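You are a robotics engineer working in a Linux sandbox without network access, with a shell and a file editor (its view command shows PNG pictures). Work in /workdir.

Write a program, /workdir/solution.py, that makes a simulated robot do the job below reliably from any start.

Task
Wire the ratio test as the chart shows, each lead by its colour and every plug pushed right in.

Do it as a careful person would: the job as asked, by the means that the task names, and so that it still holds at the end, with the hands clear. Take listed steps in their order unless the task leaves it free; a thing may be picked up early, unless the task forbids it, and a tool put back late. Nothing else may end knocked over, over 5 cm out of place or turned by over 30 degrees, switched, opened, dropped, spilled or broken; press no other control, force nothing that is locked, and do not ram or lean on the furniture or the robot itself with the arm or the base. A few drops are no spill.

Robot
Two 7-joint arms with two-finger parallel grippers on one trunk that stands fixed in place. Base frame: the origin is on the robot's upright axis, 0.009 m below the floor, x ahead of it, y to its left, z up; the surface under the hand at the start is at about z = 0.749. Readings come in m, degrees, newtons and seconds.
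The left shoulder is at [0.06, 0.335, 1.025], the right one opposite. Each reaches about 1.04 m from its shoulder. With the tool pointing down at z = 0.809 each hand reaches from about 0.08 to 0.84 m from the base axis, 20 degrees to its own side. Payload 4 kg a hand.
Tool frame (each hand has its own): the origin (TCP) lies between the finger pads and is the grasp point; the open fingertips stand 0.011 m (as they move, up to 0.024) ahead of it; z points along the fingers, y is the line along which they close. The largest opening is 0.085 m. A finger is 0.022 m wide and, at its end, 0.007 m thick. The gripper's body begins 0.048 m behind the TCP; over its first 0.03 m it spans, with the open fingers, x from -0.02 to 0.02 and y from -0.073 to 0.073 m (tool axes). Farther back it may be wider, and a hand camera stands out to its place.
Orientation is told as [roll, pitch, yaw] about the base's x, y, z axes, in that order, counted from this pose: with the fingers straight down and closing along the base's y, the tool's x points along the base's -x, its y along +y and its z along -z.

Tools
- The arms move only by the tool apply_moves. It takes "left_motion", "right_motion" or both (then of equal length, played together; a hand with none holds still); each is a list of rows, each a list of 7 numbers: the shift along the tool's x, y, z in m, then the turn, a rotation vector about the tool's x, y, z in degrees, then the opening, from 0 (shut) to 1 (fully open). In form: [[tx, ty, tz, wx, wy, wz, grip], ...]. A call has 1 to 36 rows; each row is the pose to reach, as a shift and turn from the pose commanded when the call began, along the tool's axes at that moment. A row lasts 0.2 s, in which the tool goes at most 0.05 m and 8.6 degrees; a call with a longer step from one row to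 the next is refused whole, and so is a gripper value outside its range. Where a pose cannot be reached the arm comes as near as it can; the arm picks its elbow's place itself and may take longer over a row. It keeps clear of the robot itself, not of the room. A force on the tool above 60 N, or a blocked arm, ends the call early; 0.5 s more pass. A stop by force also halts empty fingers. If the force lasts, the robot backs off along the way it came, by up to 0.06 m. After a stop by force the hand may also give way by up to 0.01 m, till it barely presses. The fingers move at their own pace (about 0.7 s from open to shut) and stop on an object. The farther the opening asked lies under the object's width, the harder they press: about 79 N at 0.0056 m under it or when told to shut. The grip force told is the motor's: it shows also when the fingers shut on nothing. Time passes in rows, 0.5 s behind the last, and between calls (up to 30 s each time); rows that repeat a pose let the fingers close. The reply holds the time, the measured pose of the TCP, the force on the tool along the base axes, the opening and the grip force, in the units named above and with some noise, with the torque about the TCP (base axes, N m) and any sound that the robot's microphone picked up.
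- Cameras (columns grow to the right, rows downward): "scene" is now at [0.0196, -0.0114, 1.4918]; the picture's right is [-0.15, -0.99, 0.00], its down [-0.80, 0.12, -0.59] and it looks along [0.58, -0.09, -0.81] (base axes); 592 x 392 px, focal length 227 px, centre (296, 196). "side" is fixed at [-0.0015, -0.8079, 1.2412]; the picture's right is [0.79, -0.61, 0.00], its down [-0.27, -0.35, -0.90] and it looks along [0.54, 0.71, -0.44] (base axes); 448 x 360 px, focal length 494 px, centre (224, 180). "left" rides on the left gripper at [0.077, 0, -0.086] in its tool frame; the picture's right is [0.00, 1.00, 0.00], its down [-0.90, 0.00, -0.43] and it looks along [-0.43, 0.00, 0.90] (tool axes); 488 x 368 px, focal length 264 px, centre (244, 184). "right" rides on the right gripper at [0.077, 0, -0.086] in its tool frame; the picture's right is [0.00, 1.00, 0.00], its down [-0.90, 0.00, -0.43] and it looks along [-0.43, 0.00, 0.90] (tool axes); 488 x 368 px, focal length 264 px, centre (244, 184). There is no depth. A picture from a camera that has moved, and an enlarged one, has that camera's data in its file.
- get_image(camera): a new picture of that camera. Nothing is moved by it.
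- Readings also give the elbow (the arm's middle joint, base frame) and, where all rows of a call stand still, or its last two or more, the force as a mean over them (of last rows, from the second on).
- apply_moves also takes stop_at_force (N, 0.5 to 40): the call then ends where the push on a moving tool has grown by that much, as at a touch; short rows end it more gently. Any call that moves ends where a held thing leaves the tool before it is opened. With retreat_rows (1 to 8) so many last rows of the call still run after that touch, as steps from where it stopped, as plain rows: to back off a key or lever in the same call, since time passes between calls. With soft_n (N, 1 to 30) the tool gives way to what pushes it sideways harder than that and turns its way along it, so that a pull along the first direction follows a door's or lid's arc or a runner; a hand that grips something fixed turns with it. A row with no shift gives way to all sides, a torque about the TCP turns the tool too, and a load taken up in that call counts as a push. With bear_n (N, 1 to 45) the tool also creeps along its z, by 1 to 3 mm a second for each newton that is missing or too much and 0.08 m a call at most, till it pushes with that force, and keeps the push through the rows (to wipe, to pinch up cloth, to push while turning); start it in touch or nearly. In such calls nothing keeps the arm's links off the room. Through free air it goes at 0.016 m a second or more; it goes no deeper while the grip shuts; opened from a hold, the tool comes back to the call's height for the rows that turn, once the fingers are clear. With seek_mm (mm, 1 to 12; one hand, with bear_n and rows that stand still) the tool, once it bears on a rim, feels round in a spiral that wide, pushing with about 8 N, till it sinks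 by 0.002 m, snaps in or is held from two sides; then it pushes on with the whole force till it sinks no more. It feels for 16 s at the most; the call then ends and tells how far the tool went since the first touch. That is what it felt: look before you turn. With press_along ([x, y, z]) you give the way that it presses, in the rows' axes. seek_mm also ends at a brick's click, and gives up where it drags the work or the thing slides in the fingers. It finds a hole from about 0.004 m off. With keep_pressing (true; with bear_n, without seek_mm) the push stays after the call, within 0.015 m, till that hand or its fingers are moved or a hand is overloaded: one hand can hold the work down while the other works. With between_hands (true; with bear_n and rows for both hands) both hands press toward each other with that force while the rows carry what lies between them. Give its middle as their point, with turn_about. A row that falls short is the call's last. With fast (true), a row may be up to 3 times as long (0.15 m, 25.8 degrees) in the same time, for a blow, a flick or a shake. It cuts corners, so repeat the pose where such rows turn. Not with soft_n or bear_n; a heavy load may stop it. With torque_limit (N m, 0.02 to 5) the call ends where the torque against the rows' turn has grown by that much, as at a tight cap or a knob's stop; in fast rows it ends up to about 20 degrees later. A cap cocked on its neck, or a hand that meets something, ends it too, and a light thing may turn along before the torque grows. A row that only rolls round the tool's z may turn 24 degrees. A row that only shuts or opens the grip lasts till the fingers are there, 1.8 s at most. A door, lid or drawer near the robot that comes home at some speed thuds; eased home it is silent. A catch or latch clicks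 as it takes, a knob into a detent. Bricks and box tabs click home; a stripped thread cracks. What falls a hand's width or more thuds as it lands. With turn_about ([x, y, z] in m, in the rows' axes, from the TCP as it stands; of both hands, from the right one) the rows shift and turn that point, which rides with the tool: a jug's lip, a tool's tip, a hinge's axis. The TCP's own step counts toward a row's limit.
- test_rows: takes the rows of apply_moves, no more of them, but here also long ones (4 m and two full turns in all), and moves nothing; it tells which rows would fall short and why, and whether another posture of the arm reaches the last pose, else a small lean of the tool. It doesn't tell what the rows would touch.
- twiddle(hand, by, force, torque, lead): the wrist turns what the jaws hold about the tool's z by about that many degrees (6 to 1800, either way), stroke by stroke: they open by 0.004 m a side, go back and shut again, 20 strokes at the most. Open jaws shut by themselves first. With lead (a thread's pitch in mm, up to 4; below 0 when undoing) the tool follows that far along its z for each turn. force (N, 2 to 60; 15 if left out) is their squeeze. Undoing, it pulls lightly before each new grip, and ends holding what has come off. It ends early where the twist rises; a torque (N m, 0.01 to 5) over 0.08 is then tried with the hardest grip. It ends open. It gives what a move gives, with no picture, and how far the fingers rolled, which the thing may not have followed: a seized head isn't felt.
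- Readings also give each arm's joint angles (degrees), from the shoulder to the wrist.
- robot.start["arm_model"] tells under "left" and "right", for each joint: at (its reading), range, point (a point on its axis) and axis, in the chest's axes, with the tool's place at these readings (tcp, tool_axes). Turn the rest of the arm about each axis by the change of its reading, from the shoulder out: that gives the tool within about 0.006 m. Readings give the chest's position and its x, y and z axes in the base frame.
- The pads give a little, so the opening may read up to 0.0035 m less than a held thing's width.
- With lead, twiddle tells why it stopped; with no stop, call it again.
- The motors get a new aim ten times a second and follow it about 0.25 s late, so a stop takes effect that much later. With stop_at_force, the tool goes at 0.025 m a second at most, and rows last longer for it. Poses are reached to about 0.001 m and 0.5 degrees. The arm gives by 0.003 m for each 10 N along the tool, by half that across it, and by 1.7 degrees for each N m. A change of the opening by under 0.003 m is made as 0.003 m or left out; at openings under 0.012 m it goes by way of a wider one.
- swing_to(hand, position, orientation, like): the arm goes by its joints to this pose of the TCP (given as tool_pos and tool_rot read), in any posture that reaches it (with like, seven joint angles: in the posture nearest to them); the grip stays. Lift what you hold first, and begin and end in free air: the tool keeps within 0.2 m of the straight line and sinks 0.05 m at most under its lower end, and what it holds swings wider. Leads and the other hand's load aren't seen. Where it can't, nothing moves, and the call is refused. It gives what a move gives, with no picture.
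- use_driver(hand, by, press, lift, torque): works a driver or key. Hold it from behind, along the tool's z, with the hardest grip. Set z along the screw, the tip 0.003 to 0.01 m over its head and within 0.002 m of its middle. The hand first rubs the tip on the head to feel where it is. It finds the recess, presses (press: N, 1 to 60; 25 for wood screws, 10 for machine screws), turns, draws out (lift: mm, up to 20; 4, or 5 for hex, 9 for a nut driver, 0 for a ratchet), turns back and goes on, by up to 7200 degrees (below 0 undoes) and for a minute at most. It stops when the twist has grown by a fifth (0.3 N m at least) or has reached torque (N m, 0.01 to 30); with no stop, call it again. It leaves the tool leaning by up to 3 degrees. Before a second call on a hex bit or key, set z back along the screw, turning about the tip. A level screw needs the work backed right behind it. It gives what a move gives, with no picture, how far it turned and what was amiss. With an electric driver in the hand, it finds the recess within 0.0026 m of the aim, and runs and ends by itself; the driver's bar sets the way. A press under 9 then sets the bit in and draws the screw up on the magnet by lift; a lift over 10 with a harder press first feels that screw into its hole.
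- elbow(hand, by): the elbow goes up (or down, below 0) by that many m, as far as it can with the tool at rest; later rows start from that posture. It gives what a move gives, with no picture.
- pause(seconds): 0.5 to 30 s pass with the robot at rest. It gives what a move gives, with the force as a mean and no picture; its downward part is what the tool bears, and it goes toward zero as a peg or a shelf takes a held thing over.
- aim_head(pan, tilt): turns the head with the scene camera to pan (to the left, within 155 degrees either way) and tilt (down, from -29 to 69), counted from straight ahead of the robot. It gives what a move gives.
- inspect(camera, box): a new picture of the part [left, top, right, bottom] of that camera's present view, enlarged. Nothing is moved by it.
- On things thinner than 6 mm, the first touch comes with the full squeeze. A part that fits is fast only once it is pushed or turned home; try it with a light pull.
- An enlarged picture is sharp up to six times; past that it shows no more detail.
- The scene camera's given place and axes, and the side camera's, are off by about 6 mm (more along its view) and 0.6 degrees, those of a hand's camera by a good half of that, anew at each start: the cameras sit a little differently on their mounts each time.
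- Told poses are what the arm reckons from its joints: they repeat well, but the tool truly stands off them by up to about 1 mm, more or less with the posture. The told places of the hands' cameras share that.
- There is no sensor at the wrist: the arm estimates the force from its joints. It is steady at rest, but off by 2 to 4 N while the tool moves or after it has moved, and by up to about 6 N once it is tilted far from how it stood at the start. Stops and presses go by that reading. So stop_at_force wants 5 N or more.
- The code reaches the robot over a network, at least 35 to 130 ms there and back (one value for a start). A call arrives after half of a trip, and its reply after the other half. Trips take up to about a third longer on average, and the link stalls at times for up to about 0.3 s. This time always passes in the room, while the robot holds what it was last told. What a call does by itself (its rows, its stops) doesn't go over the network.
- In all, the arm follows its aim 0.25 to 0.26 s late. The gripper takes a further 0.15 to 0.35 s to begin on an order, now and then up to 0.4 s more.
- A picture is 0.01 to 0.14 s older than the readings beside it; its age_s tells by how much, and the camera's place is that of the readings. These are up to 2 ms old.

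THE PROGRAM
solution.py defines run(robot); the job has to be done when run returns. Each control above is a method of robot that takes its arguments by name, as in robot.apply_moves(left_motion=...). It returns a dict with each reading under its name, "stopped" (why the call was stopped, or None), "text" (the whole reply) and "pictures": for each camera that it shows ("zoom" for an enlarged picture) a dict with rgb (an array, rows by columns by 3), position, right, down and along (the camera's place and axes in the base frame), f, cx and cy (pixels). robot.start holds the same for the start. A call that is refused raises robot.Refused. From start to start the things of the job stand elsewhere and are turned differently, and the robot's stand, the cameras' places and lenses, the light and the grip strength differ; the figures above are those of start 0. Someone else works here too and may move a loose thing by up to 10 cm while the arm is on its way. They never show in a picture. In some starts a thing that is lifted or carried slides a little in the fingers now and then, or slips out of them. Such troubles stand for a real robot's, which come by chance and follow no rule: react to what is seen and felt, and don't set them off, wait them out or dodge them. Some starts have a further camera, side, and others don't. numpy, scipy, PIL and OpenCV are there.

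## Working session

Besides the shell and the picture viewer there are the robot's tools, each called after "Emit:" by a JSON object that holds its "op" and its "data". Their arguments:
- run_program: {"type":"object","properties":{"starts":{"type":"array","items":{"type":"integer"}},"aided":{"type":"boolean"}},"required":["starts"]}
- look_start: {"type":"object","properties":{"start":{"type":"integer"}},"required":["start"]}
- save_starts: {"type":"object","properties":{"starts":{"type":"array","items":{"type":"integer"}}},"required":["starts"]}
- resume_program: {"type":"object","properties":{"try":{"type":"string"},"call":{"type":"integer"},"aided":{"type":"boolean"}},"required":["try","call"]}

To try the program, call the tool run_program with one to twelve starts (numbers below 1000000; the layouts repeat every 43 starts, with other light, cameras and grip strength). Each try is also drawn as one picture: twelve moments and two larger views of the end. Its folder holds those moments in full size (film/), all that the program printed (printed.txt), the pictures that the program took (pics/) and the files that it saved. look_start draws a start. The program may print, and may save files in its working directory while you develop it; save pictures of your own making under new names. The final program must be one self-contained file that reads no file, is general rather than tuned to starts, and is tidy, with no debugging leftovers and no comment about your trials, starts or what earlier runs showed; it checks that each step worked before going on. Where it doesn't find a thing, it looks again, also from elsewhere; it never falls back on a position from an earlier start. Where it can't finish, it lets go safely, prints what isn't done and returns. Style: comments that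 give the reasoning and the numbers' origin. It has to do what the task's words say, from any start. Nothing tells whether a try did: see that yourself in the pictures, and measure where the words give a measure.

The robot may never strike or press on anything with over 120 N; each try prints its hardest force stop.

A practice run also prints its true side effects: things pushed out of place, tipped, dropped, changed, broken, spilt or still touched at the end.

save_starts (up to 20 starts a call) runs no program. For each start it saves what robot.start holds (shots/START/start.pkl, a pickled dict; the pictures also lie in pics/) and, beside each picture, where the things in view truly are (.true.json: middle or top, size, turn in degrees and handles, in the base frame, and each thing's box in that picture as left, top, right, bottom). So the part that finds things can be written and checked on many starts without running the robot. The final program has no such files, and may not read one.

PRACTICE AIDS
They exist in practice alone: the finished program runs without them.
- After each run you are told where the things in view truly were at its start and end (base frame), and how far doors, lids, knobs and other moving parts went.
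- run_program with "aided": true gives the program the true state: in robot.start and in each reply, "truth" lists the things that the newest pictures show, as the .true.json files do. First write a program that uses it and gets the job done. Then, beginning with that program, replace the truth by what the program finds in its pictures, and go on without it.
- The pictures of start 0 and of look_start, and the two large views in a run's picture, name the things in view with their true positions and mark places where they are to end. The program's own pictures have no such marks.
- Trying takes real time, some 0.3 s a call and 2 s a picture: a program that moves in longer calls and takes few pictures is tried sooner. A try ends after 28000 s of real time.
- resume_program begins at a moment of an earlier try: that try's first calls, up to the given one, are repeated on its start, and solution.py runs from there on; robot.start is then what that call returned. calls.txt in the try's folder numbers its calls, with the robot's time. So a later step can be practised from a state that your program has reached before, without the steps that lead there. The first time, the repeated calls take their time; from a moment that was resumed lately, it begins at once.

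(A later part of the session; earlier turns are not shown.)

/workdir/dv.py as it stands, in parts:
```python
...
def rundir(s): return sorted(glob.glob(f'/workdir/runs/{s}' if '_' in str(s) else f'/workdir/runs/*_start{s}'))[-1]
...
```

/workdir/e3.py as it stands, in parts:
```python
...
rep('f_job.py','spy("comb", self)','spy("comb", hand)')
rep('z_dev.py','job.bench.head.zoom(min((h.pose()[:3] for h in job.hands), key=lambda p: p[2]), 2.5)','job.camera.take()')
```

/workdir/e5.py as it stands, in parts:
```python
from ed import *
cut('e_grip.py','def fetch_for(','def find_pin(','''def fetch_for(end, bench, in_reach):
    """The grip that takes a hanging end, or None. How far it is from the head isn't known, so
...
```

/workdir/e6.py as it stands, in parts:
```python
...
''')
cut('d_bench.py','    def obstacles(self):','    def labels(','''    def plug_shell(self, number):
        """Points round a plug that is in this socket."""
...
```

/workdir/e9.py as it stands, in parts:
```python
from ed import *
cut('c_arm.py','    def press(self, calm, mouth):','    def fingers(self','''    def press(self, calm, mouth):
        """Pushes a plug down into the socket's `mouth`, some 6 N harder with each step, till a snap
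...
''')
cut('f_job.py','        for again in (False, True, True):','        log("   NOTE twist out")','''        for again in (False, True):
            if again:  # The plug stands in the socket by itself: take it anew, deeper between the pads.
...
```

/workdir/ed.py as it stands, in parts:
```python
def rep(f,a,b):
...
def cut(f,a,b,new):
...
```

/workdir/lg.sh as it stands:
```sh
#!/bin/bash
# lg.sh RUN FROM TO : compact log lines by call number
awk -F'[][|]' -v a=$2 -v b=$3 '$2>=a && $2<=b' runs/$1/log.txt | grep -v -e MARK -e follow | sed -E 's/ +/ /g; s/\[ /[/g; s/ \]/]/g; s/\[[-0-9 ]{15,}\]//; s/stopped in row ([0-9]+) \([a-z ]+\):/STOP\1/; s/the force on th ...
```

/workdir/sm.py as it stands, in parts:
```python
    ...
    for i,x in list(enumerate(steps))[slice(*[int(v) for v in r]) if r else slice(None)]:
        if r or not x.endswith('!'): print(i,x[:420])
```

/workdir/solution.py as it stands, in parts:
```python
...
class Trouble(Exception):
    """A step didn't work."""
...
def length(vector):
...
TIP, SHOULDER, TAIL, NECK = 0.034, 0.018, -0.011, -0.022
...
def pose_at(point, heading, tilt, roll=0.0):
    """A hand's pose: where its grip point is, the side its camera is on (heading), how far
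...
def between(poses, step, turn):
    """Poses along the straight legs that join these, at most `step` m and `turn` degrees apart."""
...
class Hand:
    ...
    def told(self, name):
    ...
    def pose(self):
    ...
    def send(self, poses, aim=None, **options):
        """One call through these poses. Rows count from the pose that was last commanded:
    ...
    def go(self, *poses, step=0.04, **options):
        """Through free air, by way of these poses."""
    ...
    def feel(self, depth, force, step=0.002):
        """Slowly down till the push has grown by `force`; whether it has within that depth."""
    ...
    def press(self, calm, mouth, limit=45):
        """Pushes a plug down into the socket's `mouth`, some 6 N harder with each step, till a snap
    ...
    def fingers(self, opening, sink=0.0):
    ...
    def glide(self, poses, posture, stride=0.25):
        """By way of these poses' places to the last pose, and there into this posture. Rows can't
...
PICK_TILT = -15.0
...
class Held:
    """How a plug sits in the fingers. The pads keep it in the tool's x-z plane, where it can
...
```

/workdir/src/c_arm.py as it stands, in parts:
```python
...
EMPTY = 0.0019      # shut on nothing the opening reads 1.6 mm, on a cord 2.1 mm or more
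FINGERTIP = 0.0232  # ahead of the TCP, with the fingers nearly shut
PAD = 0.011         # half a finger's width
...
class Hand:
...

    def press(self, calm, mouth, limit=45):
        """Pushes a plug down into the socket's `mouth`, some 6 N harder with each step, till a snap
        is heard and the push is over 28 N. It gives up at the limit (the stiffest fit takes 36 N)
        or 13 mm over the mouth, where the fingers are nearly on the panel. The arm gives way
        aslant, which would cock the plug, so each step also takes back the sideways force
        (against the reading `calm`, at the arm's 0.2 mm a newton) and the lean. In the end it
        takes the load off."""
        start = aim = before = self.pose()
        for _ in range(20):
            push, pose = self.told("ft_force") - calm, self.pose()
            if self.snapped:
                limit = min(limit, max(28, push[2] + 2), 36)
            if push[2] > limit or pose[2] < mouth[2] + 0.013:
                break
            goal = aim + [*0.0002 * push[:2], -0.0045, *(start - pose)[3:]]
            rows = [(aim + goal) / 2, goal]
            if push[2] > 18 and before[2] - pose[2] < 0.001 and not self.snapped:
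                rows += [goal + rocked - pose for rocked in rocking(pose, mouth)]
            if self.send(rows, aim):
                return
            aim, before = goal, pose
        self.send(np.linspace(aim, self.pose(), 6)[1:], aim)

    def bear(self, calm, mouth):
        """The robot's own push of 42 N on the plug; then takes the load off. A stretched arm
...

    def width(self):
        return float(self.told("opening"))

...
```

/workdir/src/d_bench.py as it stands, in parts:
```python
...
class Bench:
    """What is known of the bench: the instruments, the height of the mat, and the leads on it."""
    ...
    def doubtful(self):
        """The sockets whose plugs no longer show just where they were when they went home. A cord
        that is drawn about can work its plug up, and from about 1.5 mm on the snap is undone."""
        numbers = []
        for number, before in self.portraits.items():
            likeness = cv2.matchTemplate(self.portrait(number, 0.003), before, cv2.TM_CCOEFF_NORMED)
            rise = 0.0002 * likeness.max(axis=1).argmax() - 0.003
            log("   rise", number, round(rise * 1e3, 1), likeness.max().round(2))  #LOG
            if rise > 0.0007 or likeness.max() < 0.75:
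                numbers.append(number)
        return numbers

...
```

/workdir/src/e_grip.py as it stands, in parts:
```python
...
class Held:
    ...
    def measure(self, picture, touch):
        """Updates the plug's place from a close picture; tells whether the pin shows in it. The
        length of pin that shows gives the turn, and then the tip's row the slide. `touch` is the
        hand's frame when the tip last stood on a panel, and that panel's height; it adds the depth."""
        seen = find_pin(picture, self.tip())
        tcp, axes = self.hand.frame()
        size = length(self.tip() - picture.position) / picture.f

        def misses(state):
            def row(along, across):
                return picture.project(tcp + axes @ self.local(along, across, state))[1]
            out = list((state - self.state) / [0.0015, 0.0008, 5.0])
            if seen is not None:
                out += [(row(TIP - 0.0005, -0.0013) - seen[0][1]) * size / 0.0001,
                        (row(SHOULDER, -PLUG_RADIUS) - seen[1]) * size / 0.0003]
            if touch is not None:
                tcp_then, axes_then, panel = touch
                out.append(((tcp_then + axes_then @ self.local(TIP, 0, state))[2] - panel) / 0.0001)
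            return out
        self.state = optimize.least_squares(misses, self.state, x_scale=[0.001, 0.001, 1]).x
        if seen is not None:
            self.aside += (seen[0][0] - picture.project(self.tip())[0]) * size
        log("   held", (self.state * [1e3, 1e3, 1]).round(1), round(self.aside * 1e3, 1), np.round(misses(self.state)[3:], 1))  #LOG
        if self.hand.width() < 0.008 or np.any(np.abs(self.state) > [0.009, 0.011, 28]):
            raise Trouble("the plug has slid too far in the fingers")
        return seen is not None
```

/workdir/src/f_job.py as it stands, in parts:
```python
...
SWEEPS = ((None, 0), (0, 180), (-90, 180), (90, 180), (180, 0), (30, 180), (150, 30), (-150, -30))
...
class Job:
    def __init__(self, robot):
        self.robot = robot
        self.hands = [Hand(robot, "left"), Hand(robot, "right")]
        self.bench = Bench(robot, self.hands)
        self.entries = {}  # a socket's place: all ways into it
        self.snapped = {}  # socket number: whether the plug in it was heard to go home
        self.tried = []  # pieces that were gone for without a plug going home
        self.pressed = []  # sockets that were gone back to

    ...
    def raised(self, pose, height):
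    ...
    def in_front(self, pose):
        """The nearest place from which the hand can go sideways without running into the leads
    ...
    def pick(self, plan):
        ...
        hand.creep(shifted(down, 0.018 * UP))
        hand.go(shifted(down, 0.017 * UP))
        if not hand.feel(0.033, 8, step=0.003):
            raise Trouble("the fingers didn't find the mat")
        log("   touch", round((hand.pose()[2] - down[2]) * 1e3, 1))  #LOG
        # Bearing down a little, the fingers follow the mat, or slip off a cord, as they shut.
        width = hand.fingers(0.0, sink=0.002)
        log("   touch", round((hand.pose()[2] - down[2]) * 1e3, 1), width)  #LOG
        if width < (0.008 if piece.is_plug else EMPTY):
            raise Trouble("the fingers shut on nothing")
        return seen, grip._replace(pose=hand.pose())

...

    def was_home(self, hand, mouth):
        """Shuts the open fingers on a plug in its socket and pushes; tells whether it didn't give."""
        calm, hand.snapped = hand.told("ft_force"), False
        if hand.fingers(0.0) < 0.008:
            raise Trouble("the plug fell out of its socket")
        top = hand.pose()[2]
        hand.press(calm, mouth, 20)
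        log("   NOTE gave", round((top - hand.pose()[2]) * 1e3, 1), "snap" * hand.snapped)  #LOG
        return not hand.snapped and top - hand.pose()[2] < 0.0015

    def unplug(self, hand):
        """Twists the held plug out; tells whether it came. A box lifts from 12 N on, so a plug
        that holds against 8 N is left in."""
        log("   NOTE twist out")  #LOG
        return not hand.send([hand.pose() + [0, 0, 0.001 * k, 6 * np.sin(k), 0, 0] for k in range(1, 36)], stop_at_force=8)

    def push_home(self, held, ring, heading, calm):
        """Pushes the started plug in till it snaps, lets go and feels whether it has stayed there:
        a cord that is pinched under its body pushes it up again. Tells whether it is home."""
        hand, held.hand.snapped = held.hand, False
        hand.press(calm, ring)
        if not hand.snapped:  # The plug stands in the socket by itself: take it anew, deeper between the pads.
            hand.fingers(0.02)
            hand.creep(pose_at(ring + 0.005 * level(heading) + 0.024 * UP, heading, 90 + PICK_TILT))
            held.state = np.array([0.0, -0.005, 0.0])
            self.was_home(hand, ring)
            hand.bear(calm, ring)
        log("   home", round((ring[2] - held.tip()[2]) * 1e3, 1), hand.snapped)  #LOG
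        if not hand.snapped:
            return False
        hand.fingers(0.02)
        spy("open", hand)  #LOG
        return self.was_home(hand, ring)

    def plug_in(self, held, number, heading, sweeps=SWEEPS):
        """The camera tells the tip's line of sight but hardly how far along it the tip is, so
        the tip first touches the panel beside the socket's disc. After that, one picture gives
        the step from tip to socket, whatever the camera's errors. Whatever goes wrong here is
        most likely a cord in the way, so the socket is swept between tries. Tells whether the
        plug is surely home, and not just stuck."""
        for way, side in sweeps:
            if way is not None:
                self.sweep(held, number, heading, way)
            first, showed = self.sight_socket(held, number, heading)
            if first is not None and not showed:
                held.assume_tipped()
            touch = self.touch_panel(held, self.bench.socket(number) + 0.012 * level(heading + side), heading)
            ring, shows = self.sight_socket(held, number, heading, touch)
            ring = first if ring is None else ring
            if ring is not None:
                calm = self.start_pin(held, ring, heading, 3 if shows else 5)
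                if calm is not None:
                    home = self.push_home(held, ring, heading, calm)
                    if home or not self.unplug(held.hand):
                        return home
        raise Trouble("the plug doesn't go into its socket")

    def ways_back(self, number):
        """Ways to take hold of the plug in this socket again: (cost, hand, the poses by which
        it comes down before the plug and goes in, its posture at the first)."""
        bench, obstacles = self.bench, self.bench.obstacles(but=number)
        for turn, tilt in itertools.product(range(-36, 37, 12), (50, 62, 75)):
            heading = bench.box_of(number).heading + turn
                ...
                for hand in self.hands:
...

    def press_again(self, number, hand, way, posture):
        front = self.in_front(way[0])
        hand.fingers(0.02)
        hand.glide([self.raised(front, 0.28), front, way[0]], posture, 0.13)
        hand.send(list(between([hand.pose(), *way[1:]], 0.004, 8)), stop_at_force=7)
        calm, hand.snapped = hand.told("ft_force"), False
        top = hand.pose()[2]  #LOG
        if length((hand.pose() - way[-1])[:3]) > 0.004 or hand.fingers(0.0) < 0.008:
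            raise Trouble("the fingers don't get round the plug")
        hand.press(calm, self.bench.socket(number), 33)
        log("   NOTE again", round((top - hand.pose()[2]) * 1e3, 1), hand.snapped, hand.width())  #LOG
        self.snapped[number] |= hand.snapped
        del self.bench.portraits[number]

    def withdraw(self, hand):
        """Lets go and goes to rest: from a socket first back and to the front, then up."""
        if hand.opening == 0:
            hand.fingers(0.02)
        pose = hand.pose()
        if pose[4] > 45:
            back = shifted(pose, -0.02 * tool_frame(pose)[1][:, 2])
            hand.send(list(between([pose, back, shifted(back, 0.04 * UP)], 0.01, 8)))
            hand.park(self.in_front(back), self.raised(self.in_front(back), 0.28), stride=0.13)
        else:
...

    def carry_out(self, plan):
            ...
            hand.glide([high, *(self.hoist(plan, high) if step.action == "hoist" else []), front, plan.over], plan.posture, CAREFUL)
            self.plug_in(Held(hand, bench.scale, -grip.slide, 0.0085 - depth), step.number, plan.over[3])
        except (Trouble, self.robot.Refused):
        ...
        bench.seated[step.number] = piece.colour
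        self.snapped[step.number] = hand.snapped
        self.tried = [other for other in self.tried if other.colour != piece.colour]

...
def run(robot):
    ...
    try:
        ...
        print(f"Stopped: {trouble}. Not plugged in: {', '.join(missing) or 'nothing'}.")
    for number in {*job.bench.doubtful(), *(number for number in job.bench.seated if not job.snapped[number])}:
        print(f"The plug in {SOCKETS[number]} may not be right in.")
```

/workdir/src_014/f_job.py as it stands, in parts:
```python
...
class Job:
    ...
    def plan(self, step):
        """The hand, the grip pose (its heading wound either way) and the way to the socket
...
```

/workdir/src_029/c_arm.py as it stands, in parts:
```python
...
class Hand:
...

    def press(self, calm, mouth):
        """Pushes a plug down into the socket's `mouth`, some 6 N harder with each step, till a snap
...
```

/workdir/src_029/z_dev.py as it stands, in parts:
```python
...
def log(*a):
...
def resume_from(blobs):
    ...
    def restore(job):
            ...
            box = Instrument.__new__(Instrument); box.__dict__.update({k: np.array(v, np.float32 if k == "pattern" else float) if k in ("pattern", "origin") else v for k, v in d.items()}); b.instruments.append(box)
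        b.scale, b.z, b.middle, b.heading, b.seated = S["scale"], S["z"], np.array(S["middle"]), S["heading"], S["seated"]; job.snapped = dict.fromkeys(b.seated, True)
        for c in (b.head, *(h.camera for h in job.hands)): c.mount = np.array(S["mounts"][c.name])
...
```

Emit:
{"op": "resume_program", "data": {"try": "029_start43", "call": 253, "aided": true}}

```text
start 43: the program ran to its end; ended at 417 s after 51 calls; force stops 0; side effects: none; picture: runs/032_start43/film.png
truly, at the start (base frame, m): red lead middle [0.46, -0.194, 0.752]; red plug middle [0.543, 0.014, 0.755], turned 150.0 degrees; red plug middle [0.398, -0.41, 0.755], turned -19.0 degrees; black lead middle [0.417, -0.045, 0.751]; black plug middle [0.528, 0.144, 0.755], turned -27.0 degrees; black plug middle [0.369, -0.253, 0.755], turned -165.0 degrees; yellow lead middle [0.533, -0.073, 0.752]; yellow plug middle [0.651, 0.135, 0.755], turned 162.0 degrees; yellow plug middle [0.469, -0.302, 0.755], turned -3.0 degrees; blue lead middle [0.466, -0.111, 0.76]; blue plug middle [0.542, 0.097, 0.754], turned 161.0 degrees; blue plug middle [0.398, -0.324, 0.754], turned -16.0 degrees; white lead middle [0.524, -0.127, 0.751]; white plug middle [0.57, 0.058, 0.755], turned 2.0 degrees; white plug middle [0.483, -0.326, 0.755], turned 169.0 degrees; burden box middle [0.627, -0.276, 0.782], turned -94.0 degrees
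truly, at the end (base frame, m): red lead middle [0.711, 0.066, 0.846]; red plug middle [0.74, 0.108, 0.837], turned -30.0 degrees; red plug middle [0.655, -0.016, 0.827], turned -168.0 degrees; black lead middle [0.621, -0.021, 0.821]; black plug middle [0.52, 0.133, 0.755], turned -167.0 degrees; black plug middle [0.652, -0.055, 0.828], turned 159.0 degrees; yellow lead middle [0.533, -0.073, 0.752]; yellow plug middle [0.651, 0.135, 0.755], turned 162.0 degrees; yellow plug middle [0.47, -0.302, 0.755], turned -3.0 degrees; blue lead middle [0.478, -0.119, 0.758]; blue plug middle [0.542, 0.096, 0.754], turned 169.0 degrees; blue plug middle [0.397, -0.329, 0.754], turned -26.0 degrees; white lead middle [0.524, -0.127, 0.751]; white plug middle [0.57, 0.058, 0.755], turned 0.0 degrees; white plug middle [0.483, -0.326, 0.755], turned 168.0 degrees; transformer under test middle [0.572, -0.427, 0.798], turned -111.0 degrees
False
True
out [0.74, 0.108, 0.867] [ 2.6 -0.2  0.5]
open [0.74, 0.108, 0.837] [ 0.9 -0.4  1.6]
True
```

```bash
cd /workdir && grep -E "NOTE|sunk|home|held" runs/032_start43/log.txt | sed -E 's/^\S+ +//; s/NOTE //; s/ +/ /g' | cut -c1-28 | tr '\n' ';'; echo; ./lg.sh 032_start43 0 12 110
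```

```text
gave 1.7 ;twist out;sweep 0;held [ 1.6 -1.8 -1.5] -0.5 [;at -0.0;held [ 1.5 -2.3 -0.2] -0.4 [;sunk 10.2;home 16.4 True;gave 0.3 ;
[4|3] plan red 0 l 0 [0]
[5|3] mv l 4 [0.742 0.108 0.844 -7.47 69.901 -0.172] err [-0. -0. 0.1 0. 0. -0.1] F [1.8 -1.9 1.3] 0.0116  342
[6|3] mv l 2 [0.742 0.108 0.84 -7.457 69.901 -0.241] err [0.2 -0.1 4.5 0.1 -0.2 -0.] F [-3.1 -0.4 8.] 0.0116  
[7|3] mv l 2 [0.741 0.108 0.835 -7.564 70.101 -0.204] err [0.8 -0.1 8.5 0.1 0.1 -0.2] F [-3.7 -0.2 13.] 0.0116
[8|3] mv l 2 [0.74 0.109 0.831 -7.599 69.798 -0.004] err [2. -0.7 12.2 0.2 0.8 -0.5] F [-3.4 -0.2 16.7] 0.0116
[9|3] mv l 2 [0.739 0.109 0.826 -7.647 69.092 0.287] err [3.1 -1.3 16.2 -0.1 1.2 -0.3] F [-3.8 0. 20.7] 0.0116
[10|3] mv l 14 [0.737 0.109 0.822 -7.31 68.693 0.08] err [4.6 -1.6 20.8 0.2 2.4 -0.5] F [-2. -0.2 23.6] 0.0116
[11|3] mv l 5 [0.742 0.108 0.842 -7.135 71.104 -0.389] err [0. -0.1 -0. 0.1 -0. 0.1] F [-1. -1.1 2.3] 0.0116  
[11|3] NOTE gave 1.7 
[11|3] NOTE twist out
[12|3] mv l 35 [0.742 0.108 0.877 -9.615 71.103 -0.324] err [1.4 0. -0.9 0.1 -0.4 -0.1] F [2.6 -0.2 0.5] 0.011
```

```bash
cd /workdir && python3 - <<'E'
from ed import *
rep('f_job.py','hand.press(calm, mouth, 20)','hand.press(calm, mouth, 28)')
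cut('f_job.py','''    def unplug(self''','''    def push_home(self''','''    def unplug(self, hand, mouth):
        """Twists the held plug out; tells whether it came. A box lifts from 12 N on, so a plug
        that holds against 8 N is pushed back."""
        calm = hand.told("ft_force")
        holds = hand.send([hand.pose() + [0, 0, 0.001 * k, 6 * np.sin(k), 0, 0] for k in range(1, 36)], stop_at_force=8)
        log("   NOTE twist", "holds" if holds else "out")  #LOG
        if holds:
            hand.press(calm, mouth, 33)
        return not holds

''')
rep('f_job.py','''        plug is surely home, and not just stuck."""
        for way, side in sweeps:''','''        plug is surely home; else it sticks, or has risen for the fourth time."""
        pushes = 0
        for way, side in sweeps:''')
rep('f_job.py','''                    home = self.push_home(held, ring, heading, calm)
                    if home or not self.unplug(held.hand):''','''                    home, pushes = self.push_home(held, ring, heading, calm), pushes + 1
                    if home or pushes == 4 or not self.unplug(held.hand, ring):''')
rep('f_job.py','(50, 62, 75)','(58, 75)')
cut('f_job.py','''    def press_again(self''','''    def withdraw(self''','''    def press_again(self, number, hand, way, posture):
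        """Goes back to a plug and pushes it. If it had risen, it is plugged in anew."""
        bench, front, socket = self.bench, self.in_front(way[0]), self.bench.socket(number)
        hand.fingers(0.02)
        hand.glide([self.raised(front, 0.28), front, way[0]], posture, 0.13)
        hand.send(list(between([hand.pose(), *way[1:]], 0.004, 8)), stop_at_force=7)
        if length((hand.pose() - way[-1])[:3]) > 0.004:
            raise Trouble("the fingers don't get round the plug")
        self.sure[number] = self.was_home(hand, socket) and self.sure[number]
        del bench.portraits[number]
        _, _, z, heading, tilt, _ = hand.pose()
        if self.sure[number] or not self.unplug(hand, socket):
            return
        colour = bench.seated.pop(number)
        held = Held(hand, bench.scale, z - socket[2] - SHOULDER * bench.scale, -0.002, 90 + PICK_TILT - tilt)
        try:
            self.sure[number] = self.plug_in(held, number, heading, SWEEPS[1:])
            bench.seated[number] = colour
        except Trouble:  # It is laid down before the boxes, to be taken up like any other.
            hand.go(self.raised(hand.pose(), 0.16), front, self.raised(pose_at(front[:3], heading, 30), 0.06), step=0.015)
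            hand.feel(0.06, 5, step=0.004)

''')
rep('f_job.py','''        self.snapped = {}  # socket number: whether the plug in it was heard to go home''','''        self.sure = {}  # socket number: whether the plug in it was heard to go home and felt to stay''')
rep('f_job.py','''            self.plug_in(Held(hand, bench.scale, -grip.slide, 0.0085 - depth), step.number, plan.over[3])''','''            held = Held(hand, bench.scale, -grip.slide, 0.0085 - depth)
            self.sure[step.number] = self.plug_in(held, step.number, plan.over[3])''')
rep('f_job.py','''        self.snapped[step.number] = hand.snapped
''','')
rep('f_job.py','if not job.snapped[number]','if not job.sure[number]')
rep('z_dev.py','job.snapped = ','job.sure = ')
rep('d_bench.py','''A cord
        that is drawn about can work its plug up, and from about 1.5 mm on the snap is undone."""''','''A cord
        that is drawn along under a plug's body can work it up by millimetres."""''')
E
python3 rs.py 029_start43:-1; cat >> solution.py <<'E'
_d=Bench.doubtful; _todo=[[3],[0],[6]]
Bench.doubtful=lambda b:_todo.pop(0) if _todo else _d(b)
E
```

```text
1997 lines
/workdir/runs/029_start43 call 643 871.1 {3: 1, 2: 0, 0: 0, 9: 3, 1: 1, 7: 3, 4: 2, 8: 2, 5: 4, 6: 4}
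```

Emit:
{"op": "resume_program", "data": {"try": "029_start43", "call": 643}}

```text
start 43: the program ran to its end; ended at 2220 s after 825 calls; force stops 0; side effects: none; picture: runs/033_start43/film.png
truly, at the start (base frame, m): red lead middle [0.46, -0.194, 0.752]; red plug middle [0.543, 0.014, 0.755], turned 150.0 degrees; red plug middle [0.398, -0.41, 0.755], turned -19.0 degrees; black lead middle [0.417, -0.045, 0.751]; black plug middle [0.528, 0.144, 0.755], turned -27.0 degrees; black plug middle [0.369, -0.253, 0.755], turned -165.0 degrees; yellow lead middle [0.533, -0.073, 0.752]; yellow plug middle [0.651, 0.135, 0.755], turned 162.0 degrees; yellow plug middle [0.469, -0.302, 0.755], turned -3.0 degrees; blue lead middle [0.466, -0.111, 0.76]; blue plug middle [0.542, 0.097, 0.754], turned 161.0 degrees; blue plug middle [0.398, -0.324, 0.754], turned -16.0 degrees; white lead middle [0.524, -0.127, 0.751]; white plug middle [0.57, 0.058, 0.755], turned 2.0 degrees; white plug middle [0.483, -0.326, 0.755], turned 169.0 degrees; burden box middle [0.627, -0.276, 0.782], turned -94.0 degrees
truly, at the end (base frame, m): red lead middle [0.718, 0.07, 0.856]; red plug middle [0.74, 0.109, 0.838], turned -31.0 degrees; red plug middle [0.655, -0.016, 0.827], turned -172.0 degrees; black lead middle [0.667, -0.03, 0.85]; black plug middle [0.734, 0.071, 0.845], turned 163.0 degrees; black plug middle [0.651, -0.056, 0.828], turned 149.0 degrees; yellow lead middle [0.653, -0.263, 0.852]; yellow plug middle [0.645, -0.115, 0.828], turned -27.0 degrees; yellow plug middle [0.556, -0.399, 0.837], turned -110.0 degrees; blue lead middle [0.562, -0.41, 0.86]; blue plug middle [0.603, -0.296, 0.828], turned 38.0 degrees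; blue plug middle [0.541, -0.437, 0.837], turned -37.0 degrees; white lead middle [0.676, -0.201, 0.85]; white plug middle [0.605, -0.256, 0.828], turned -142.0 degrees; white plug middle [0.642, -0.155, 0.827], turned 163.0 degrees; transformer under test middle [0.572, -0.427, 0.798], turned -111.0 degrees
steps 9 again [3, 0, 6, 4]
The plug in UNDER TEST S1 may not be right in.
The plug in STANDARD S1 may not be right in.
The plug in BURDEN OUT may not be right in.
The plug in BURDEN IN may not be right in.
```

```bash
cd /workdir && python3 sm.py 033_start43:0:9
```

```text
== 033_start43 9
0 8|7 yellow 8 r -22.0 [0.42 -0.27] [72 -15 0.] -45 n[1 -1] 1 0.8 t-0.5/116 h[-1,2,-9] @1.8 h[0,4,-9] sunk 10.3 home 16.2! gave 2.8  twist holds
1 76|14 white 6 l -21.2 [0.58 0.01] [256 -15 4.] -36 n[-1 -1] 4 0.67 t-0.8/12 h[0,2,-7] @0.5 h[0,2,-8] sunk 10.5 home 16.5! gave 3.6  twist out sweep 0 h[-2,2,-12] @-2.4 h[-4,0,-13] sunk 10.1 home 16.2! gave 1.5  twist holds
2 176|23 blue 9 Hr 7.0 [0.59 -0.55] [330 -15 0.] -53 n[4 -3] 0 0.62 t-0.8/116 hoist [ 0.42 -0.24] h[-1,2,-2] @1.1 h[0,2,-2] sunk 10.7 home 16.1! gave 2.9  twist out sweep 0 h[-2,3,-4] @-1.3 h[-3,3,-5] sunk 10.5 home 16.8! gave 1.4 
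3 273|32 blue None Rr -7.2 [0.51 -0.38] [249 0 30.] False rake 1.0 rake 1.1 !!the right hand didn't get wh
4 298|36 blue 7 r -19.2 [0.53 -0.3] [205 -15 4.] -28 n[-0 -2] 0 0.86 t-1.6/116 h[-1,2,-3] @0.2 h[-1,2,-3] sunk 6.3 home 15.8! gave 2.8  twist out sweep 0 h[-2,3,-7] @-1.0 h[-3,3,-8] sunk 10.7 home 16.1! gave 2.7  twist out sweep -90 h[-4,3,-11] @-1.6 h[-6,0,-14] sunk -1.6 sunk -2.5 sunk 7.5 home 13.9! gave 2.9  twist holds
5 422|47 black 3 Pr 0.0 [-6 75.] gave 5.3  twist out sweep 0 h[-2,-2,-4] @0.3 h[-2,-2,-8] sunk 0.4 sunk -0.7 sunk 10.0 home 15.3! gave 1.7  twist out sweep -90 h[-4,-2,-12] @0.8 h[-3,-1,-12] sunk 8.7 home 17.0! gave 1.5  twist out sweep 90 h[-4,-1,-12] @-2.0 h[-5,-2,-12] sunk 10.1 home 16.2! gave 0.0 
6 544|57 red 0 Pl 0.0 [-7 75.] gave 4.2  twist out sweep 0 h[-2,-2,-4] @0.4 h[-1,-1,-5] sunk 10.2 home 16.2! gave 2.2  twist holds
7 613|63 white 6 Pr 0.5 [-27 75.] gave 0.9  twist holds
8 650|67 yellow 4 Pr 0.0 [-6 75.] gave 2.5  twist out sweep 0 h[1,-2,-8] @0.2 h[1,-2,-8] sunk 11.1 home 16.2! gave 1.7  twist out sweep -90 h[-1,-2,-12] @-0.9 h[-1,-3,-15] sunk 5.5 home 16.4! gave 1.7  twist out sweep 90 h[1,-3,-13] @-1.6 h[-1,-4,-13] sunk 10.6 home 16.3! gave 2.5  twist out sweep 180 h[-1,-4,-14] @-2.0 h[-2,-5,-15] sunk 1.4 sunk 0.1 sunk 1.5 sweep 30 h[-2,-5,-14] @-0.6 h[-3,-6,-15] sunk 6.9 home 16.8!
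```

```bash
cd /workdir && cat > gv.py <<'E'
from fd import *
for s in sys.argv[1:]:
  L=open(rundir(s)+'/log.txt').read().split('\n')
  def st(l):
    g=re.findall(r'\[([^\[\]|]*)\]',l); aim,err,F=(np.array(x.split(),float) for x in g[:3]); return aim+err*[1e-3,1e-3,1e-3,1,1,1],F,int(l.split()[3])
  for i,l in enumerate(L):
    if 'NOTE gave' in l:
        M=[st(x) for x in L[max(i-24,0):i] if ' mv ' in x]; k=max(j for j,m in enumerate(M) if m[2]==4); z=M[k][0][2]
        print(' '.join('%s%.1f:%d'%({14:'r',4:'f',5:'u'}.get(n,''),(z-p[2])*1e3,F[2]) for p,F,n in M[max(0,k-3):]))
E
python3 gv.py 033_start43 | head -14
```

```text
0.0:30 u0.0:8 f0.0:2 f0.0:2 0.5:16 0.0:22 r1.1:25 r2.8:29 3.3:37 u3.0:5
-0.1:31 u0.2:4 f-0.1:0 f0.0:0 0.5:7 -0.1:11 0.5:16 0.0:19 r0.9:21 r1.3:23 r2.7:26 r3.5:28 u4.1:1
0.1:29 u0.2:4 f0.0:0 f0.0:0 -0.3:8 -0.8:11 -0.3:15 -0.8:18 r0.1:21 r0.6:24 u1.1:3
0.4:32 u0.0:7 f0.0:1 f0.0:1 0.6:14 0.1:23 r1.5:28 r2.9:35 u3.0:5
0.3:30 u0.0:5 f0.1:0 f0.0:0 0.5:15 0.1:24 r1.9:28 u2.0:5
0.7:33 u0.2:2 f0.1:1 f0.0:1 -0.2:9 0.3:16 -0.2:24 r1.3:29 r2.5:34 u3.2:2
0.1:37 u0.1:7 f0.2:2 f0.0:2 -0.3:16 0.1:22 r0.5:25 r2.8:30 u3.1:5
0.5:36 u0.9:2 f0.9:3 f0.0:3 0.8:10 0.3:19 0.7:26 r1.0:28 r3.4:34 u3.0:3
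f-212.1:1 -0.1:3 f0.0:4 0.8:9 2.0:14 3.3:17 3.8:22 r3.6:27 r5.4:30 4.9:37 u5.1:2
0.8:32 u0.0:8 f0.0:3 f0.0:3 0.5:11 0.0:19 0.5:24 r0.6:29 r2.2:33 u2.0:5
-0.1:33 u-0.1:2 f0.1:1 f0.0:1 0.5:7 0.0:14 0.6:20 r0.3:26 r2.1:29 u1.9:2
0.2:22 u0.1:8 f-0.1:4 f0.0:3 u0.1:2
f-200.7:0 0.1:0 f0.0:0 -0.2:6 1.8:9 3.0:11 3.5:17 3.1:22 r4.1:24 r4.5:29 u3.8:2
0.0:29 u0.0:6 f0.0:1 f0.0:1 0.5:9 0.0:15 0.6:20 r0.2:22 r1.5:26 r2.2:27 2.7:33 u2.0:2
```

```bash
cd /workdir && python3 - <<'E'
from ed import *
rep('c_arm.py','''    def press(self, calm, mouth, limit=45):''','''    def press(self, calm, mouth):''')
rep('c_arm.py','''It gives up at the limit (the stiffest fit takes 36 N)''','''It gives up at 45 N (the stiffest fit takes 36)''')
rep('c_arm.py','''        start = aim = before = self.pose()
''','''        start = aim = before = self.pose()
        limit = 45
''')
cut('f_job.py','''    def was_home(self''','''    def unplug(self''','''    def was_home(self, hand, mouth):
        """Shuts the open fingers on a plug that has snapped in and pushes; tells whether it
        gave no more than the pads and the readings do (0.8 mm)."""
        calm, hand.snapped = hand.told("ft_force"), True
        hand.take_plug()
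        top = hand.pose()[2]
        hand.press(calm, mouth)
        log("   NOTE gave", round((top - hand.pose()[2]) * 1e3, 1))  #LOG
        return top - hand.pose()[2] < 0.0013

''')
rep('f_job.py','hand.press(calm, mouth, 33)','hand.press(calm, mouth)')
rep('f_job.py','''            self.was_home(hand, ring)
            hand.bear(calm, ring)''','''            hand.take_plug()
            hand.bear(calm, ring)''')
rep('c_arm.py','''    def width(self):''','''    def take_plug(self):
        if self.fingers(0.0) < THIN:
            raise Trouble("there is no plug between the fingers")

    def width(self):''')
rep('c_arm.py','''FINGERTIP = ''','''THIN = 0.008        # on a plug it reads 11 to 13 mm
FINGERTIP = ''')
rep('f_job.py','(0.008 if piece.is_plug else EMPTY)','(THIN if piece.is_plug else EMPTY)')
rep('e_grip.py','self.hand.width() < 0.008','self.hand.width() < THIN')
E
sed -i "s/if r or not x.endswith('!')/if r or 'twist' in x or ' P' in x or not re.search(r'! gave \\\\S+$',x)/" sm.py; python3 build.py; rm -rf src_034; cp -r src src_034
```

```text
2003 lines
```

Emit:
{"op": "run_program", "data": {"starts": [43,51,52,53,54,55,56,58]}}

```text
start 43: the program ran to its end; ended at 1518 s after 1082 calls; force stops 0; side effects: none; picture: runs/034_start43/film.png
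truly, at the start (base frame, m): red lead middle [0.46, -0.194, 0.752]; red plug middle [0.543, 0.014, 0.755], turned 150.0 degrees; red plug middle [0.398, -0.41, 0.755], turned -19.0 degrees; black lead middle [0.417, -0.045, 0.751]; black plug middle [0.528, 0.144, 0.755], turned -27.0 degrees; black plug middle [0.369, -0.253, 0.755], turned -165.0 degrees; yellow lead middle [0.533, -0.073, 0.752]; yellow plug middle [0.651, 0.135, 0.755], turned 162.0 degrees; yellow plug middle [0.469, -0.302, 0.755], turned -3.0 degrees; blue lead middle [0.466, -0.111, 0.76]; blue plug middle [0.542, 0.097, 0.754], turned 161.0 degrees; blue plug middle [0.398, -0.324, 0.754], turned -16.0 degrees; white lead middle [0.524, -0.127, 0.751]; white plug middle [0.57, 0.058, 0.755], turned 2.0 degrees; white plug middle [0.483, -0.326, 0.755], turned 169.0 degrees; burden box middle [0.627, -0.276, 0.782], turned -94.0 degrees
truly, at the end (base frame, m): red lead middle [0.761, 0.035, 0.878]; red plug middle [0.74, 0.108, 0.837], turned 11.0 degrees; red plug middle [0.655, -0.016, 0.827], turned -167.0 degrees; black lead middle [0.674, -0.026, 0.854]; black plug middle [0.735, 0.068, 0.837], turned 58.0 degrees; black plug middle [0.651, -0.055, 0.827], turned 179.0 degrees; yellow lead middle [0.58, -0.302, 0.856]; yellow plug middle [0.645, -0.115, 0.828], turned 107.0 degrees; yellow plug middle [0.556, -0.4, 0.837], turned 108.0 degrees; blue lead middle [0.593, -0.333, 0.85]; blue plug middle [0.6, -0.295, 0.828], turned -101.0 degrees; blue plug middle [0.541, -0.437, 0.837], turned 16.0 degrees; white lead middle [0.643, -0.234, 0.929]; white plug middle [0.641, -0.154, 0.827], turned 14.0 degrees; white plug middle [0.603, -0.255, 0.828], turned 129.0 degrees; transformer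 under test middle [0.572, -0.427, 0.798], turned -111.0 degrees
steps 21 again [5, 6, 7, 6, 6, 5, 5, 9, 8]
The plug in BURDEN OUT may not be right in.

start 51: the program ran to its end; ended at 1213 s after 833 calls; force stops 0; side effects: none; picture: runs/034_start51/film.png
truly, at the start (base frame, m): red lead middle [0.391, -0.095, 0.743]; red plug middle [0.349, 0.113, 0.744], turned 30.0 degrees; red plug middle [0.356, -0.31, 0.744], turned -179.0 degrees; black lead middle [0.263, 0.039, 0.741]; black plug middle [0.295, 0.246, 0.744], turned -27.0 degrees; black plug middle [0.261, -0.164, 0.744], turned -133.0 degrees; yellow lead middle [0.396, -0.088, 0.741]; yellow plug middle [0.456, 0.144, 0.745], turned -76.0 degrees; yellow plug middle [0.403, -0.314, 0.744], turned -144.0 degrees; blue lead middle [0.331, -0.072, 0.74]; blue plug middle [0.323, 0.128, 0.744], turned -17.0 degrees; blue plug middle [0.284, -0.255, 0.744], turned -37.0 degrees; white lead middle [0.425, -0.024, 0.742]; white plug middle [0.408, 0.154, 0.745], turned -17.0 degrees; white plug middle [0.442, -0.205, 0.746], turned -103.0 degrees; standard transformer middle [0.554, 0.221, 0.788], turned -103.0 degrees
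truly, at the end (base frame, m): red lead middle [0.513, 0.116, 0.842]; red plug middle [0.534, 0.247, 0.828], turned -32.0 degrees; red plug middle [0.52, 0.085, 0.818], turned -179.0 degrees; black lead middle [0.586, 0.136, 0.872]; black plug middle [0.524, 0.207, 0.828], turned 4.0 degrees; black plug middle [0.516, 0.044, 0.818], turned 156.0 degrees; yellow lead middle [0.512, -0.152, 0.852]; yellow plug middle [0.51, -0.015, 0.818], turned -20.0 degrees; yellow plug middle [0.514, -0.303, 0.828], turned -65.0 degrees; blue lead middle [0.52, -0.237, 0.84]; blue plug middle [0.49, -0.191, 0.821], turned -39.0 degrees; blue plug middle [0.524, -0.342, 0.828], turned 103.0 degrees; white lead middle [0.555, -0.106, 0.883]; white plug middle [0.506, -0.056, 0.818], turned -7.0 degrees; white plug middle [0.498, -0.152, 0.82], turned -96.0 degrees; rating plate middle [0.5, 0.697, 0.756], turned -89.0 degrees
steps 13 again [7, 6]

start 52: the program ran to its end; ended at 1010 s after 704 calls; force stops 0; side effects: none; picture: runs/034_start52/film.png
truly, at the start (base frame, m): red lead middle [0.473, -0.057, 0.743]; red plug middle [0.484, 0.159, 0.746], turned -159.0 degrees; red plug middle [0.457, -0.281, 0.746], turned -4.0 degrees; black lead middle [0.392, -0.048, 0.744]; black plug middle [0.387, 0.167, 0.746], turned -3.0 degrees; black plug middle [0.424, -0.264, 0.746], turned 174.0 degrees; yellow lead middle [0.508, -0.074, 0.743]; yellow plug middle [0.512, 0.168, 0.746], turned -5.0 degrees; yellow plug middle [0.49, -0.311, 0.746], turned -8.0 degrees; blue lead middle [0.427, -0.009, 0.743]; blue plug middle [0.412, 0.213, 0.746], turned -163.0 degrees; blue plug middle [0.404, -0.234, 0.746], turned -3.0 degrees; white lead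 middle [0.557, -0.097, 0.743]; white plug middle [0.537, 0.102, 0.746], turned 12.0 degrees; white plug middle [0.515, -0.291, 0.746], turned -21.0 degrees; transformer under test middle [0.637, -0.311, 0.788], turned -88.0 degrees
truly, at the end (base frame, m): red lead middle [0.656, 0.122, 0.863]; red plug middle [0.681, 0.228, 0.826], turned -161.0 degrees; red plug middle [0.622, 0.092, 0.817], turned 177.0 degrees; black lead middle [0.713, 0.106, 0.899]; black plug middle [0.679, 0.189, 0.826], turned -24.0 degrees; black plug middle [0.618, 0.053, 0.817], turned 164.0 degrees; yellow lead middle [0.63, -0.147, 0.852]; yellow plug middle [0.613, -0.003, 0.817], turned -26.0 degrees; yellow plug middle [0.612, -0.293, 0.826], turned -125.0 degrees; blue lead middle [0.611, -0.272, 0.824]; blue plug middle [0.636, -0.189, 0.817], turned -40.0 degrees; blue plug middle [0.613, -0.331, 0.826], turned -144.0 degrees; white lead middle [0.679, -0.097, 0.886]; white plug middle [0.609, -0.042, 0.817], turned -34.0 degrees; white plug middle [0.628, -0.151, 0.817], turned -65.0 degrees; resistor board middle [0.547, -0.819, 0.748], turned -94.0 degrees
steps 10 again []
The plug in COMPARATOR XL may not be right in.

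start 53: the program ran to its end; ended at 1200 s after 814 calls; force stops 0; side effects: none; picture: runs/034_start53/film.png
truly, at the start (base frame, m): red lead middle [0.379, -0.084, 0.747]; red plug middle [0.438, 0.132, 0.751], turned -15.0 degrees; red plug middle [0.346, -0.307, 0.751], turned -5.0 degrees; black lead middle [0.388, 0.082, 0.75]; black plug middle [0.402, 0.302, 0.75], turned -11.0 degrees; black plug middle [0.311, -0.121, 0.75], turned 155.0 degrees; yellow lead middle [0.419, -0.036, 0.747]; yellow plug middle [0.49, 0.198, 0.751], turned -39.0 degrees; yellow plug middle [0.395, -0.283, 0.751], turned -6.0 degrees; blue lead middle [0.354, 0.024, 0.752]; blue plug middle [0.358, 0.231, 0.751], turned 149.0 degrees; blue plug middle [0.321, -0.158, 0.75], turned -63.0 degrees; white lead middle [0.457, -0.031, 0.747]; white plug middle [0.548, 0.116, 0.751], turned 161.0 degrees; white plug middle [0.44, -0.221, 0.751], turned -9.0 degrees; transformer under test middle [0.569, -0.327, 0.796], turned -112.0 degrees
truly, at the end (base frame, m): red lead middle [0.603, 0.113, 0.866]; red plug middle [0.637, 0.215, 0.836], turned 30.0 degrees; red plug middle [0.587, 0.085, 0.826], turned -151.0 degrees; black lead middle [0.6, 0.113, 0.822]; black plug middle [0.637, 0.173, 0.836], turned 21.0 degrees; black plug middle [0.579, 0.044, 0.826], turned -118.0 degrees; yellow lead middle [0.565, -0.174, 0.848]; yellow plug middle [0.568, -0.016, 0.826], turned 8.0 degrees; yellow plug middle [0.553, -0.298, 0.836], turned 171.0 degrees; blue lead middle [0.526, -0.247, 0.838]; blue plug middle [0.538, -0.193, 0.826], turned -50.0 degrees; blue plug middle [0.537, -0.336, 0.836], turned -111.0 degrees; white lead middle [0.61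, -0.122, 0.839]; white plug middle [0.56, -0.057, 0.826], turned -150.0 degrees; white plug middle [0.55, -0.154, 0.826], turned 166.0 degrees; resistor board middle [0.405, -0.817, 0.752], turned -100.0 degrees
steps 12 again [3]

start 54: the program ran to its end; ended at 1177 s after 824 calls; force stops 0; side effects: none; picture: runs/034_start54/film.png
truly, at the start (base frame, m): red lead middle [0.449, -0.128, 0.75]; red plug middle [0.39, 0.082, 0.752], turned 14.0 degrees; red plug middle [0.501, -0.319, 0.752], turned -121.0 degrees; black lead middle [0.351, 0.007, 0.749]; black plug middle [0.326, 0.222, 0.752], turned -162.0 degrees; black plug middle [0.405, -0.209, 0.752], turned 19.0 degrees; yellow lead middle [0.452, -0.014, 0.749]; yellow plug middle [0.452, 0.221, 0.752], turned -18.0 degrees; yellow plug middle [0.506, -0.237, 0.753], turned 19.0 degrees; blue lead middle [0.36, -0.023, 0.748]; blue plug middle [0.374, 0.199, 0.752], turned -7.0 degrees; blue plug middle [0.345, -0.224, 0.752], turned -137.0 degrees; white lead middle [0.471, 0.065, 0.748]; white plug middle [0.397, 0.249, 0.752], turned 17.0 degrees; white plug middle [0.506, -0.124, 0.752], turned -10.0 degrees; transformer under test middle [0.648, -0.274, 0.797], turned -79.0 degrees
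truly, at the end (base frame, m): red lead middle [0.576, 0.165, 0.864]; red plug middle [0.552, 0.279, 0.836], turned 148.0 degrees; red plug middle [0.568, 0.118, 0.827], turned 176.0 degrees; black lead middle [0.637, 0.174, 0.891]; black plug middle [0.561, 0.239, 0.836], turned -33.0 degrees; black plug middle [0.572, 0.078, 0.827], turned -141.0 degrees; yellow lead middle [0.651, -0.1, 0.886]; yellow plug middle [0.578, 0.017, 0.827], turned 18.0 degrees; yellow plug middle [0.619, -0.258, 0.836], turned -80.0 degrees; blue lead middle [0.606, -0.271, 0.854]; blue plug middle [0.627, -0.299, 0.836], turned -34.0 degrees; blue plug middle [0.649, -0.153, 0.827], turned 163.0 degrees; white lead middle [0.599, -0.025, 0.87]; white plug middle [0.582, -0.024, 0.827], turned -4.0 degrees; white plug middle [0.649, -0.112, 0.827], turned 68.0 degrees; rating plate middle [0.55, 0.728, 0.765], turned -87.0 degrees
steps 13 again [4, 4, 5]

start 55: the program ran to its end; ended at 1247 s after 872 calls; force stops 0; side effects: none; picture: runs/034_start55/film.png
truly, at the start (base frame, m): red lead middle [0.485, -0.091, 0.748]; red plug middle [0.451, 0.131, 0.751], turned 8.0 degrees; red plug middle [0.545, -0.3, 0.751], turned 30.0 degrees; black lead middle [0.396, 0.046, 0.749]; black plug middle [0.34, 0.217, 0.751], turned 166.0 degrees; black plug middle [0.465, -0.128, 0.751], turned -13.0 degrees; yellow lead middle [0.511, 0.072, 0.75]; yellow plug middle [0.49, 0.305, 0.751], turned 13.0 degrees; yellow plug middle [0.51, -0.155, 0.752], turned -88.0 degrees; blue lead middle [0.518, 0.076, 0.749]; blue plug middle [0.425, 0.28, 0.751], turned 23.0 degrees; blue plug middle [0.604, -0.13, 0.752], turned -5.0 degrees; white lead middle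 [0.54, -0.017, 0.751]; white plug middle [0.461, 0.169, 0.751], turned 27.0 degrees; white plug middle [0.591, -0.209, 0.751], turned -157.0 degrees; burden box middle [0.7, -0.122, 0.778], turned -73.0 degrees
truly, at the end (base frame, m): red lead middle [0.632, 0.171, 0.846]; red plug middle [0.645, 0.284, 0.832], turned 49.0 degrees; black lead middle [0.704, 0.166, 0.901]; black plug middle [0.663, 0.249, 0.832], turned -39.0 degrees; black plug middle [0.621, 0.092, 0.823], turned -159.0 degrees; yellow lead middle [0.669, -0.091, 0.861]; yellow plug middle [0.635, 0.036, 0.823], turned 18.0 degrees; yellow plug middle [0.716, -0.238, 0.832], turned -125.0 degrees; blue lead middle [0.731, -0.203, 0.939]; blue plug middle [0.719, -0.277, 0.832], turned 90.0 degrees; blue plug middle [0.683, -0.149, 0.823], turned 135.0 degrees; white lead middle [0.718, -0.029, 0.876]; white plug middle [0.645, -0.002, 0.823], turned 42.0 degrees; white plug middle [0.671, -0.111, 0.823], turned 178.0 degrees; rating plate middle [0.494, 0.73, 0.763], turned -78.0 degrees; parts block middle [0.484, 0.779, 0.754], turned -78.0 degrees
steps 14 again [7]

start 56: the program ran to its end; ended at 1391 s after 991 calls; force stops 0; side effects: none; picture: runs/034_start56/film.png
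truly, at the start (base frame, m): red lead middle [0.471, -0.121, 0.747]; red plug middle [0.535, 0.083, 0.749], turned -15.0 degrees; red plug middle [0.45, -0.313, 0.75], turned 24.0 degrees; black lead middle [0.388, -0.115, 0.746]; black plug middle [0.436, 0.074, 0.75], turned -28.0 degrees; black plug middle [0.353, -0.306, 0.75], turned -44.0 degrees; yellow lead middle [0.503, -0.002, 0.746]; yellow plug middle [0.518, 0.244, 0.75], turned -4.0 degrees; yellow plug middle [0.487, -0.248, 0.75], turned -3.0 degrees; blue lead middle [0.44, -0.048, 0.746]; blue plug middle [0.473, 0.174, 0.75], turned -28.0 degrees; blue plug middle [0.403, -0.269, 0.75], turned -12.0 degrees; white lead middle [0.538, -0.128, 0.746]; white plug middle [0.566, 0.06, 0.75], turned -174.0 degrees; white plug middle [0.5, -0.312, 0.749], turned -53.0 degrees; transformer under test middle [0.584, -0.422, 0.793], turned -123.0 degrees
truly, at the end (base frame, m): red lead middle [0.685, 0.005, 0.851]; red plug middle [0.708, 0.117, 0.833], turned 27.0 degrees; red plug middle [0.675, -0.017, 0.823], turned -175.0 degrees; black lead middle [0.674, -0.02, 0.859]; black plug middle [0.713, 0.076, 0.833], turned -53.0 degrees; black plug middle [0.662, -0.056, 0.824], turned -164.0 degrees; yellow lead middle [0.614, -0.218, 0.848]; yellow plug middle [0.642, -0.112, 0.823], turned -8.0 degrees; yellow plug middle [0.575, -0.391, 0.833], turned 75.0 degrees; blue lead middle [0.629, -0.359, 0.888]; blue plug middle [0.595, -0.287, 0.823], turned -28.0 degrees; blue plug middle [0.552, -0.425, 0.833], turned -71.0 degrees; white lead middle [0.64, -0.164, 0.848]; white plug middle [0.628, -0.15, 0.823], turned -17.0 degrees; white plug middle [0.608, -0.249, 0.823], turned -1.0 degrees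; transformer under test middle [0.584, -0.422, 0.793], turned -123.0 degrees
steps 16 again [6, 2, 3, 6]

start 58: the program ran to its end; ended at 986 s after 707 calls; force stops 0; side effects: none; picture: runs/034_start58/film.png
truly, at the start (base frame, m): red lead middle [0.476, 0.002, 0.751]; red plug middle [0.465, 0.215, 0.754], turned 11.0 degrees; red plug middle [0.491, -0.186, 0.754], turned 39.0 degrees; black lead middle [0.409, 0.062, 0.751]; black plug middle [0.372, 0.263, 0.754], turned -138.0 degrees; black plug middle [0.405, -0.154, 0.754], turned -4.0 degrees; yellow lead middle [0.564, 0.115, 0.751]; yellow plug middle [0.538, 0.359, 0.754], turned 6.0 degrees; yellow plug middle [0.591, -0.129, 0.754], turned 6.0 degrees; blue lead middle [0.435, 0.046, 0.751]; blue plug middle [0.432, 0.272, 0.754], turned 2.0 degrees; blue plug middle [0.428, -0.179, 0.754], turned -177.0 degrees; white lead middle [0.53, 0.119, 0.751]; white plug middle [0.497, 0.302, 0.754], turned -18.0 degrees; white plug middle [0.531, -0.053, 0.754], turned -54.0 degrees; standard transformer middle [0.653, 0.321, 0.797], turned -109.0 degrees
truly, at the end (base frame, m): red lead middle [0.633, 0.233, 0.853]; red plug middle [0.636, 0.347, 0.834], turned -132.0 degrees; red plug middle [0.606, 0.192, 0.825], turned -148.0 degrees; black lead middle [0.654, 0.239, 0.866]; black plug middle [0.623, 0.311, 0.834], turned -95.0 degrees; black plug middle [0.61, 0.153, 0.825], turned -155.0 degrees; yellow lead middle [0.642, -0.012, 0.852]; yellow plug middle [0.615, 0.096, 0.825], turned -11.0 degrees; yellow plug middle [0.68, -0.176, 0.834], turned 64.0 degrees; blue lead middle [0.709, -0.16, 0.939]; blue plug middle [0.675, -0.069, 0.825], turned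 -18.0 degrees; blue plug middle [0.68, -0.216, 0.834], turned -81.0 degrees; white lead middle [0.635, 0.06, 0.849]; white plug middle [0.619, 0.057, 0.825], turned 19.0 degrees; white plug middle [0.679, -0.031, 0.825], turned 76.0 degrees; rating plate middle [0.576, 0.818, 0.766], turned -86.0 degrees
steps 11 again [7]
```

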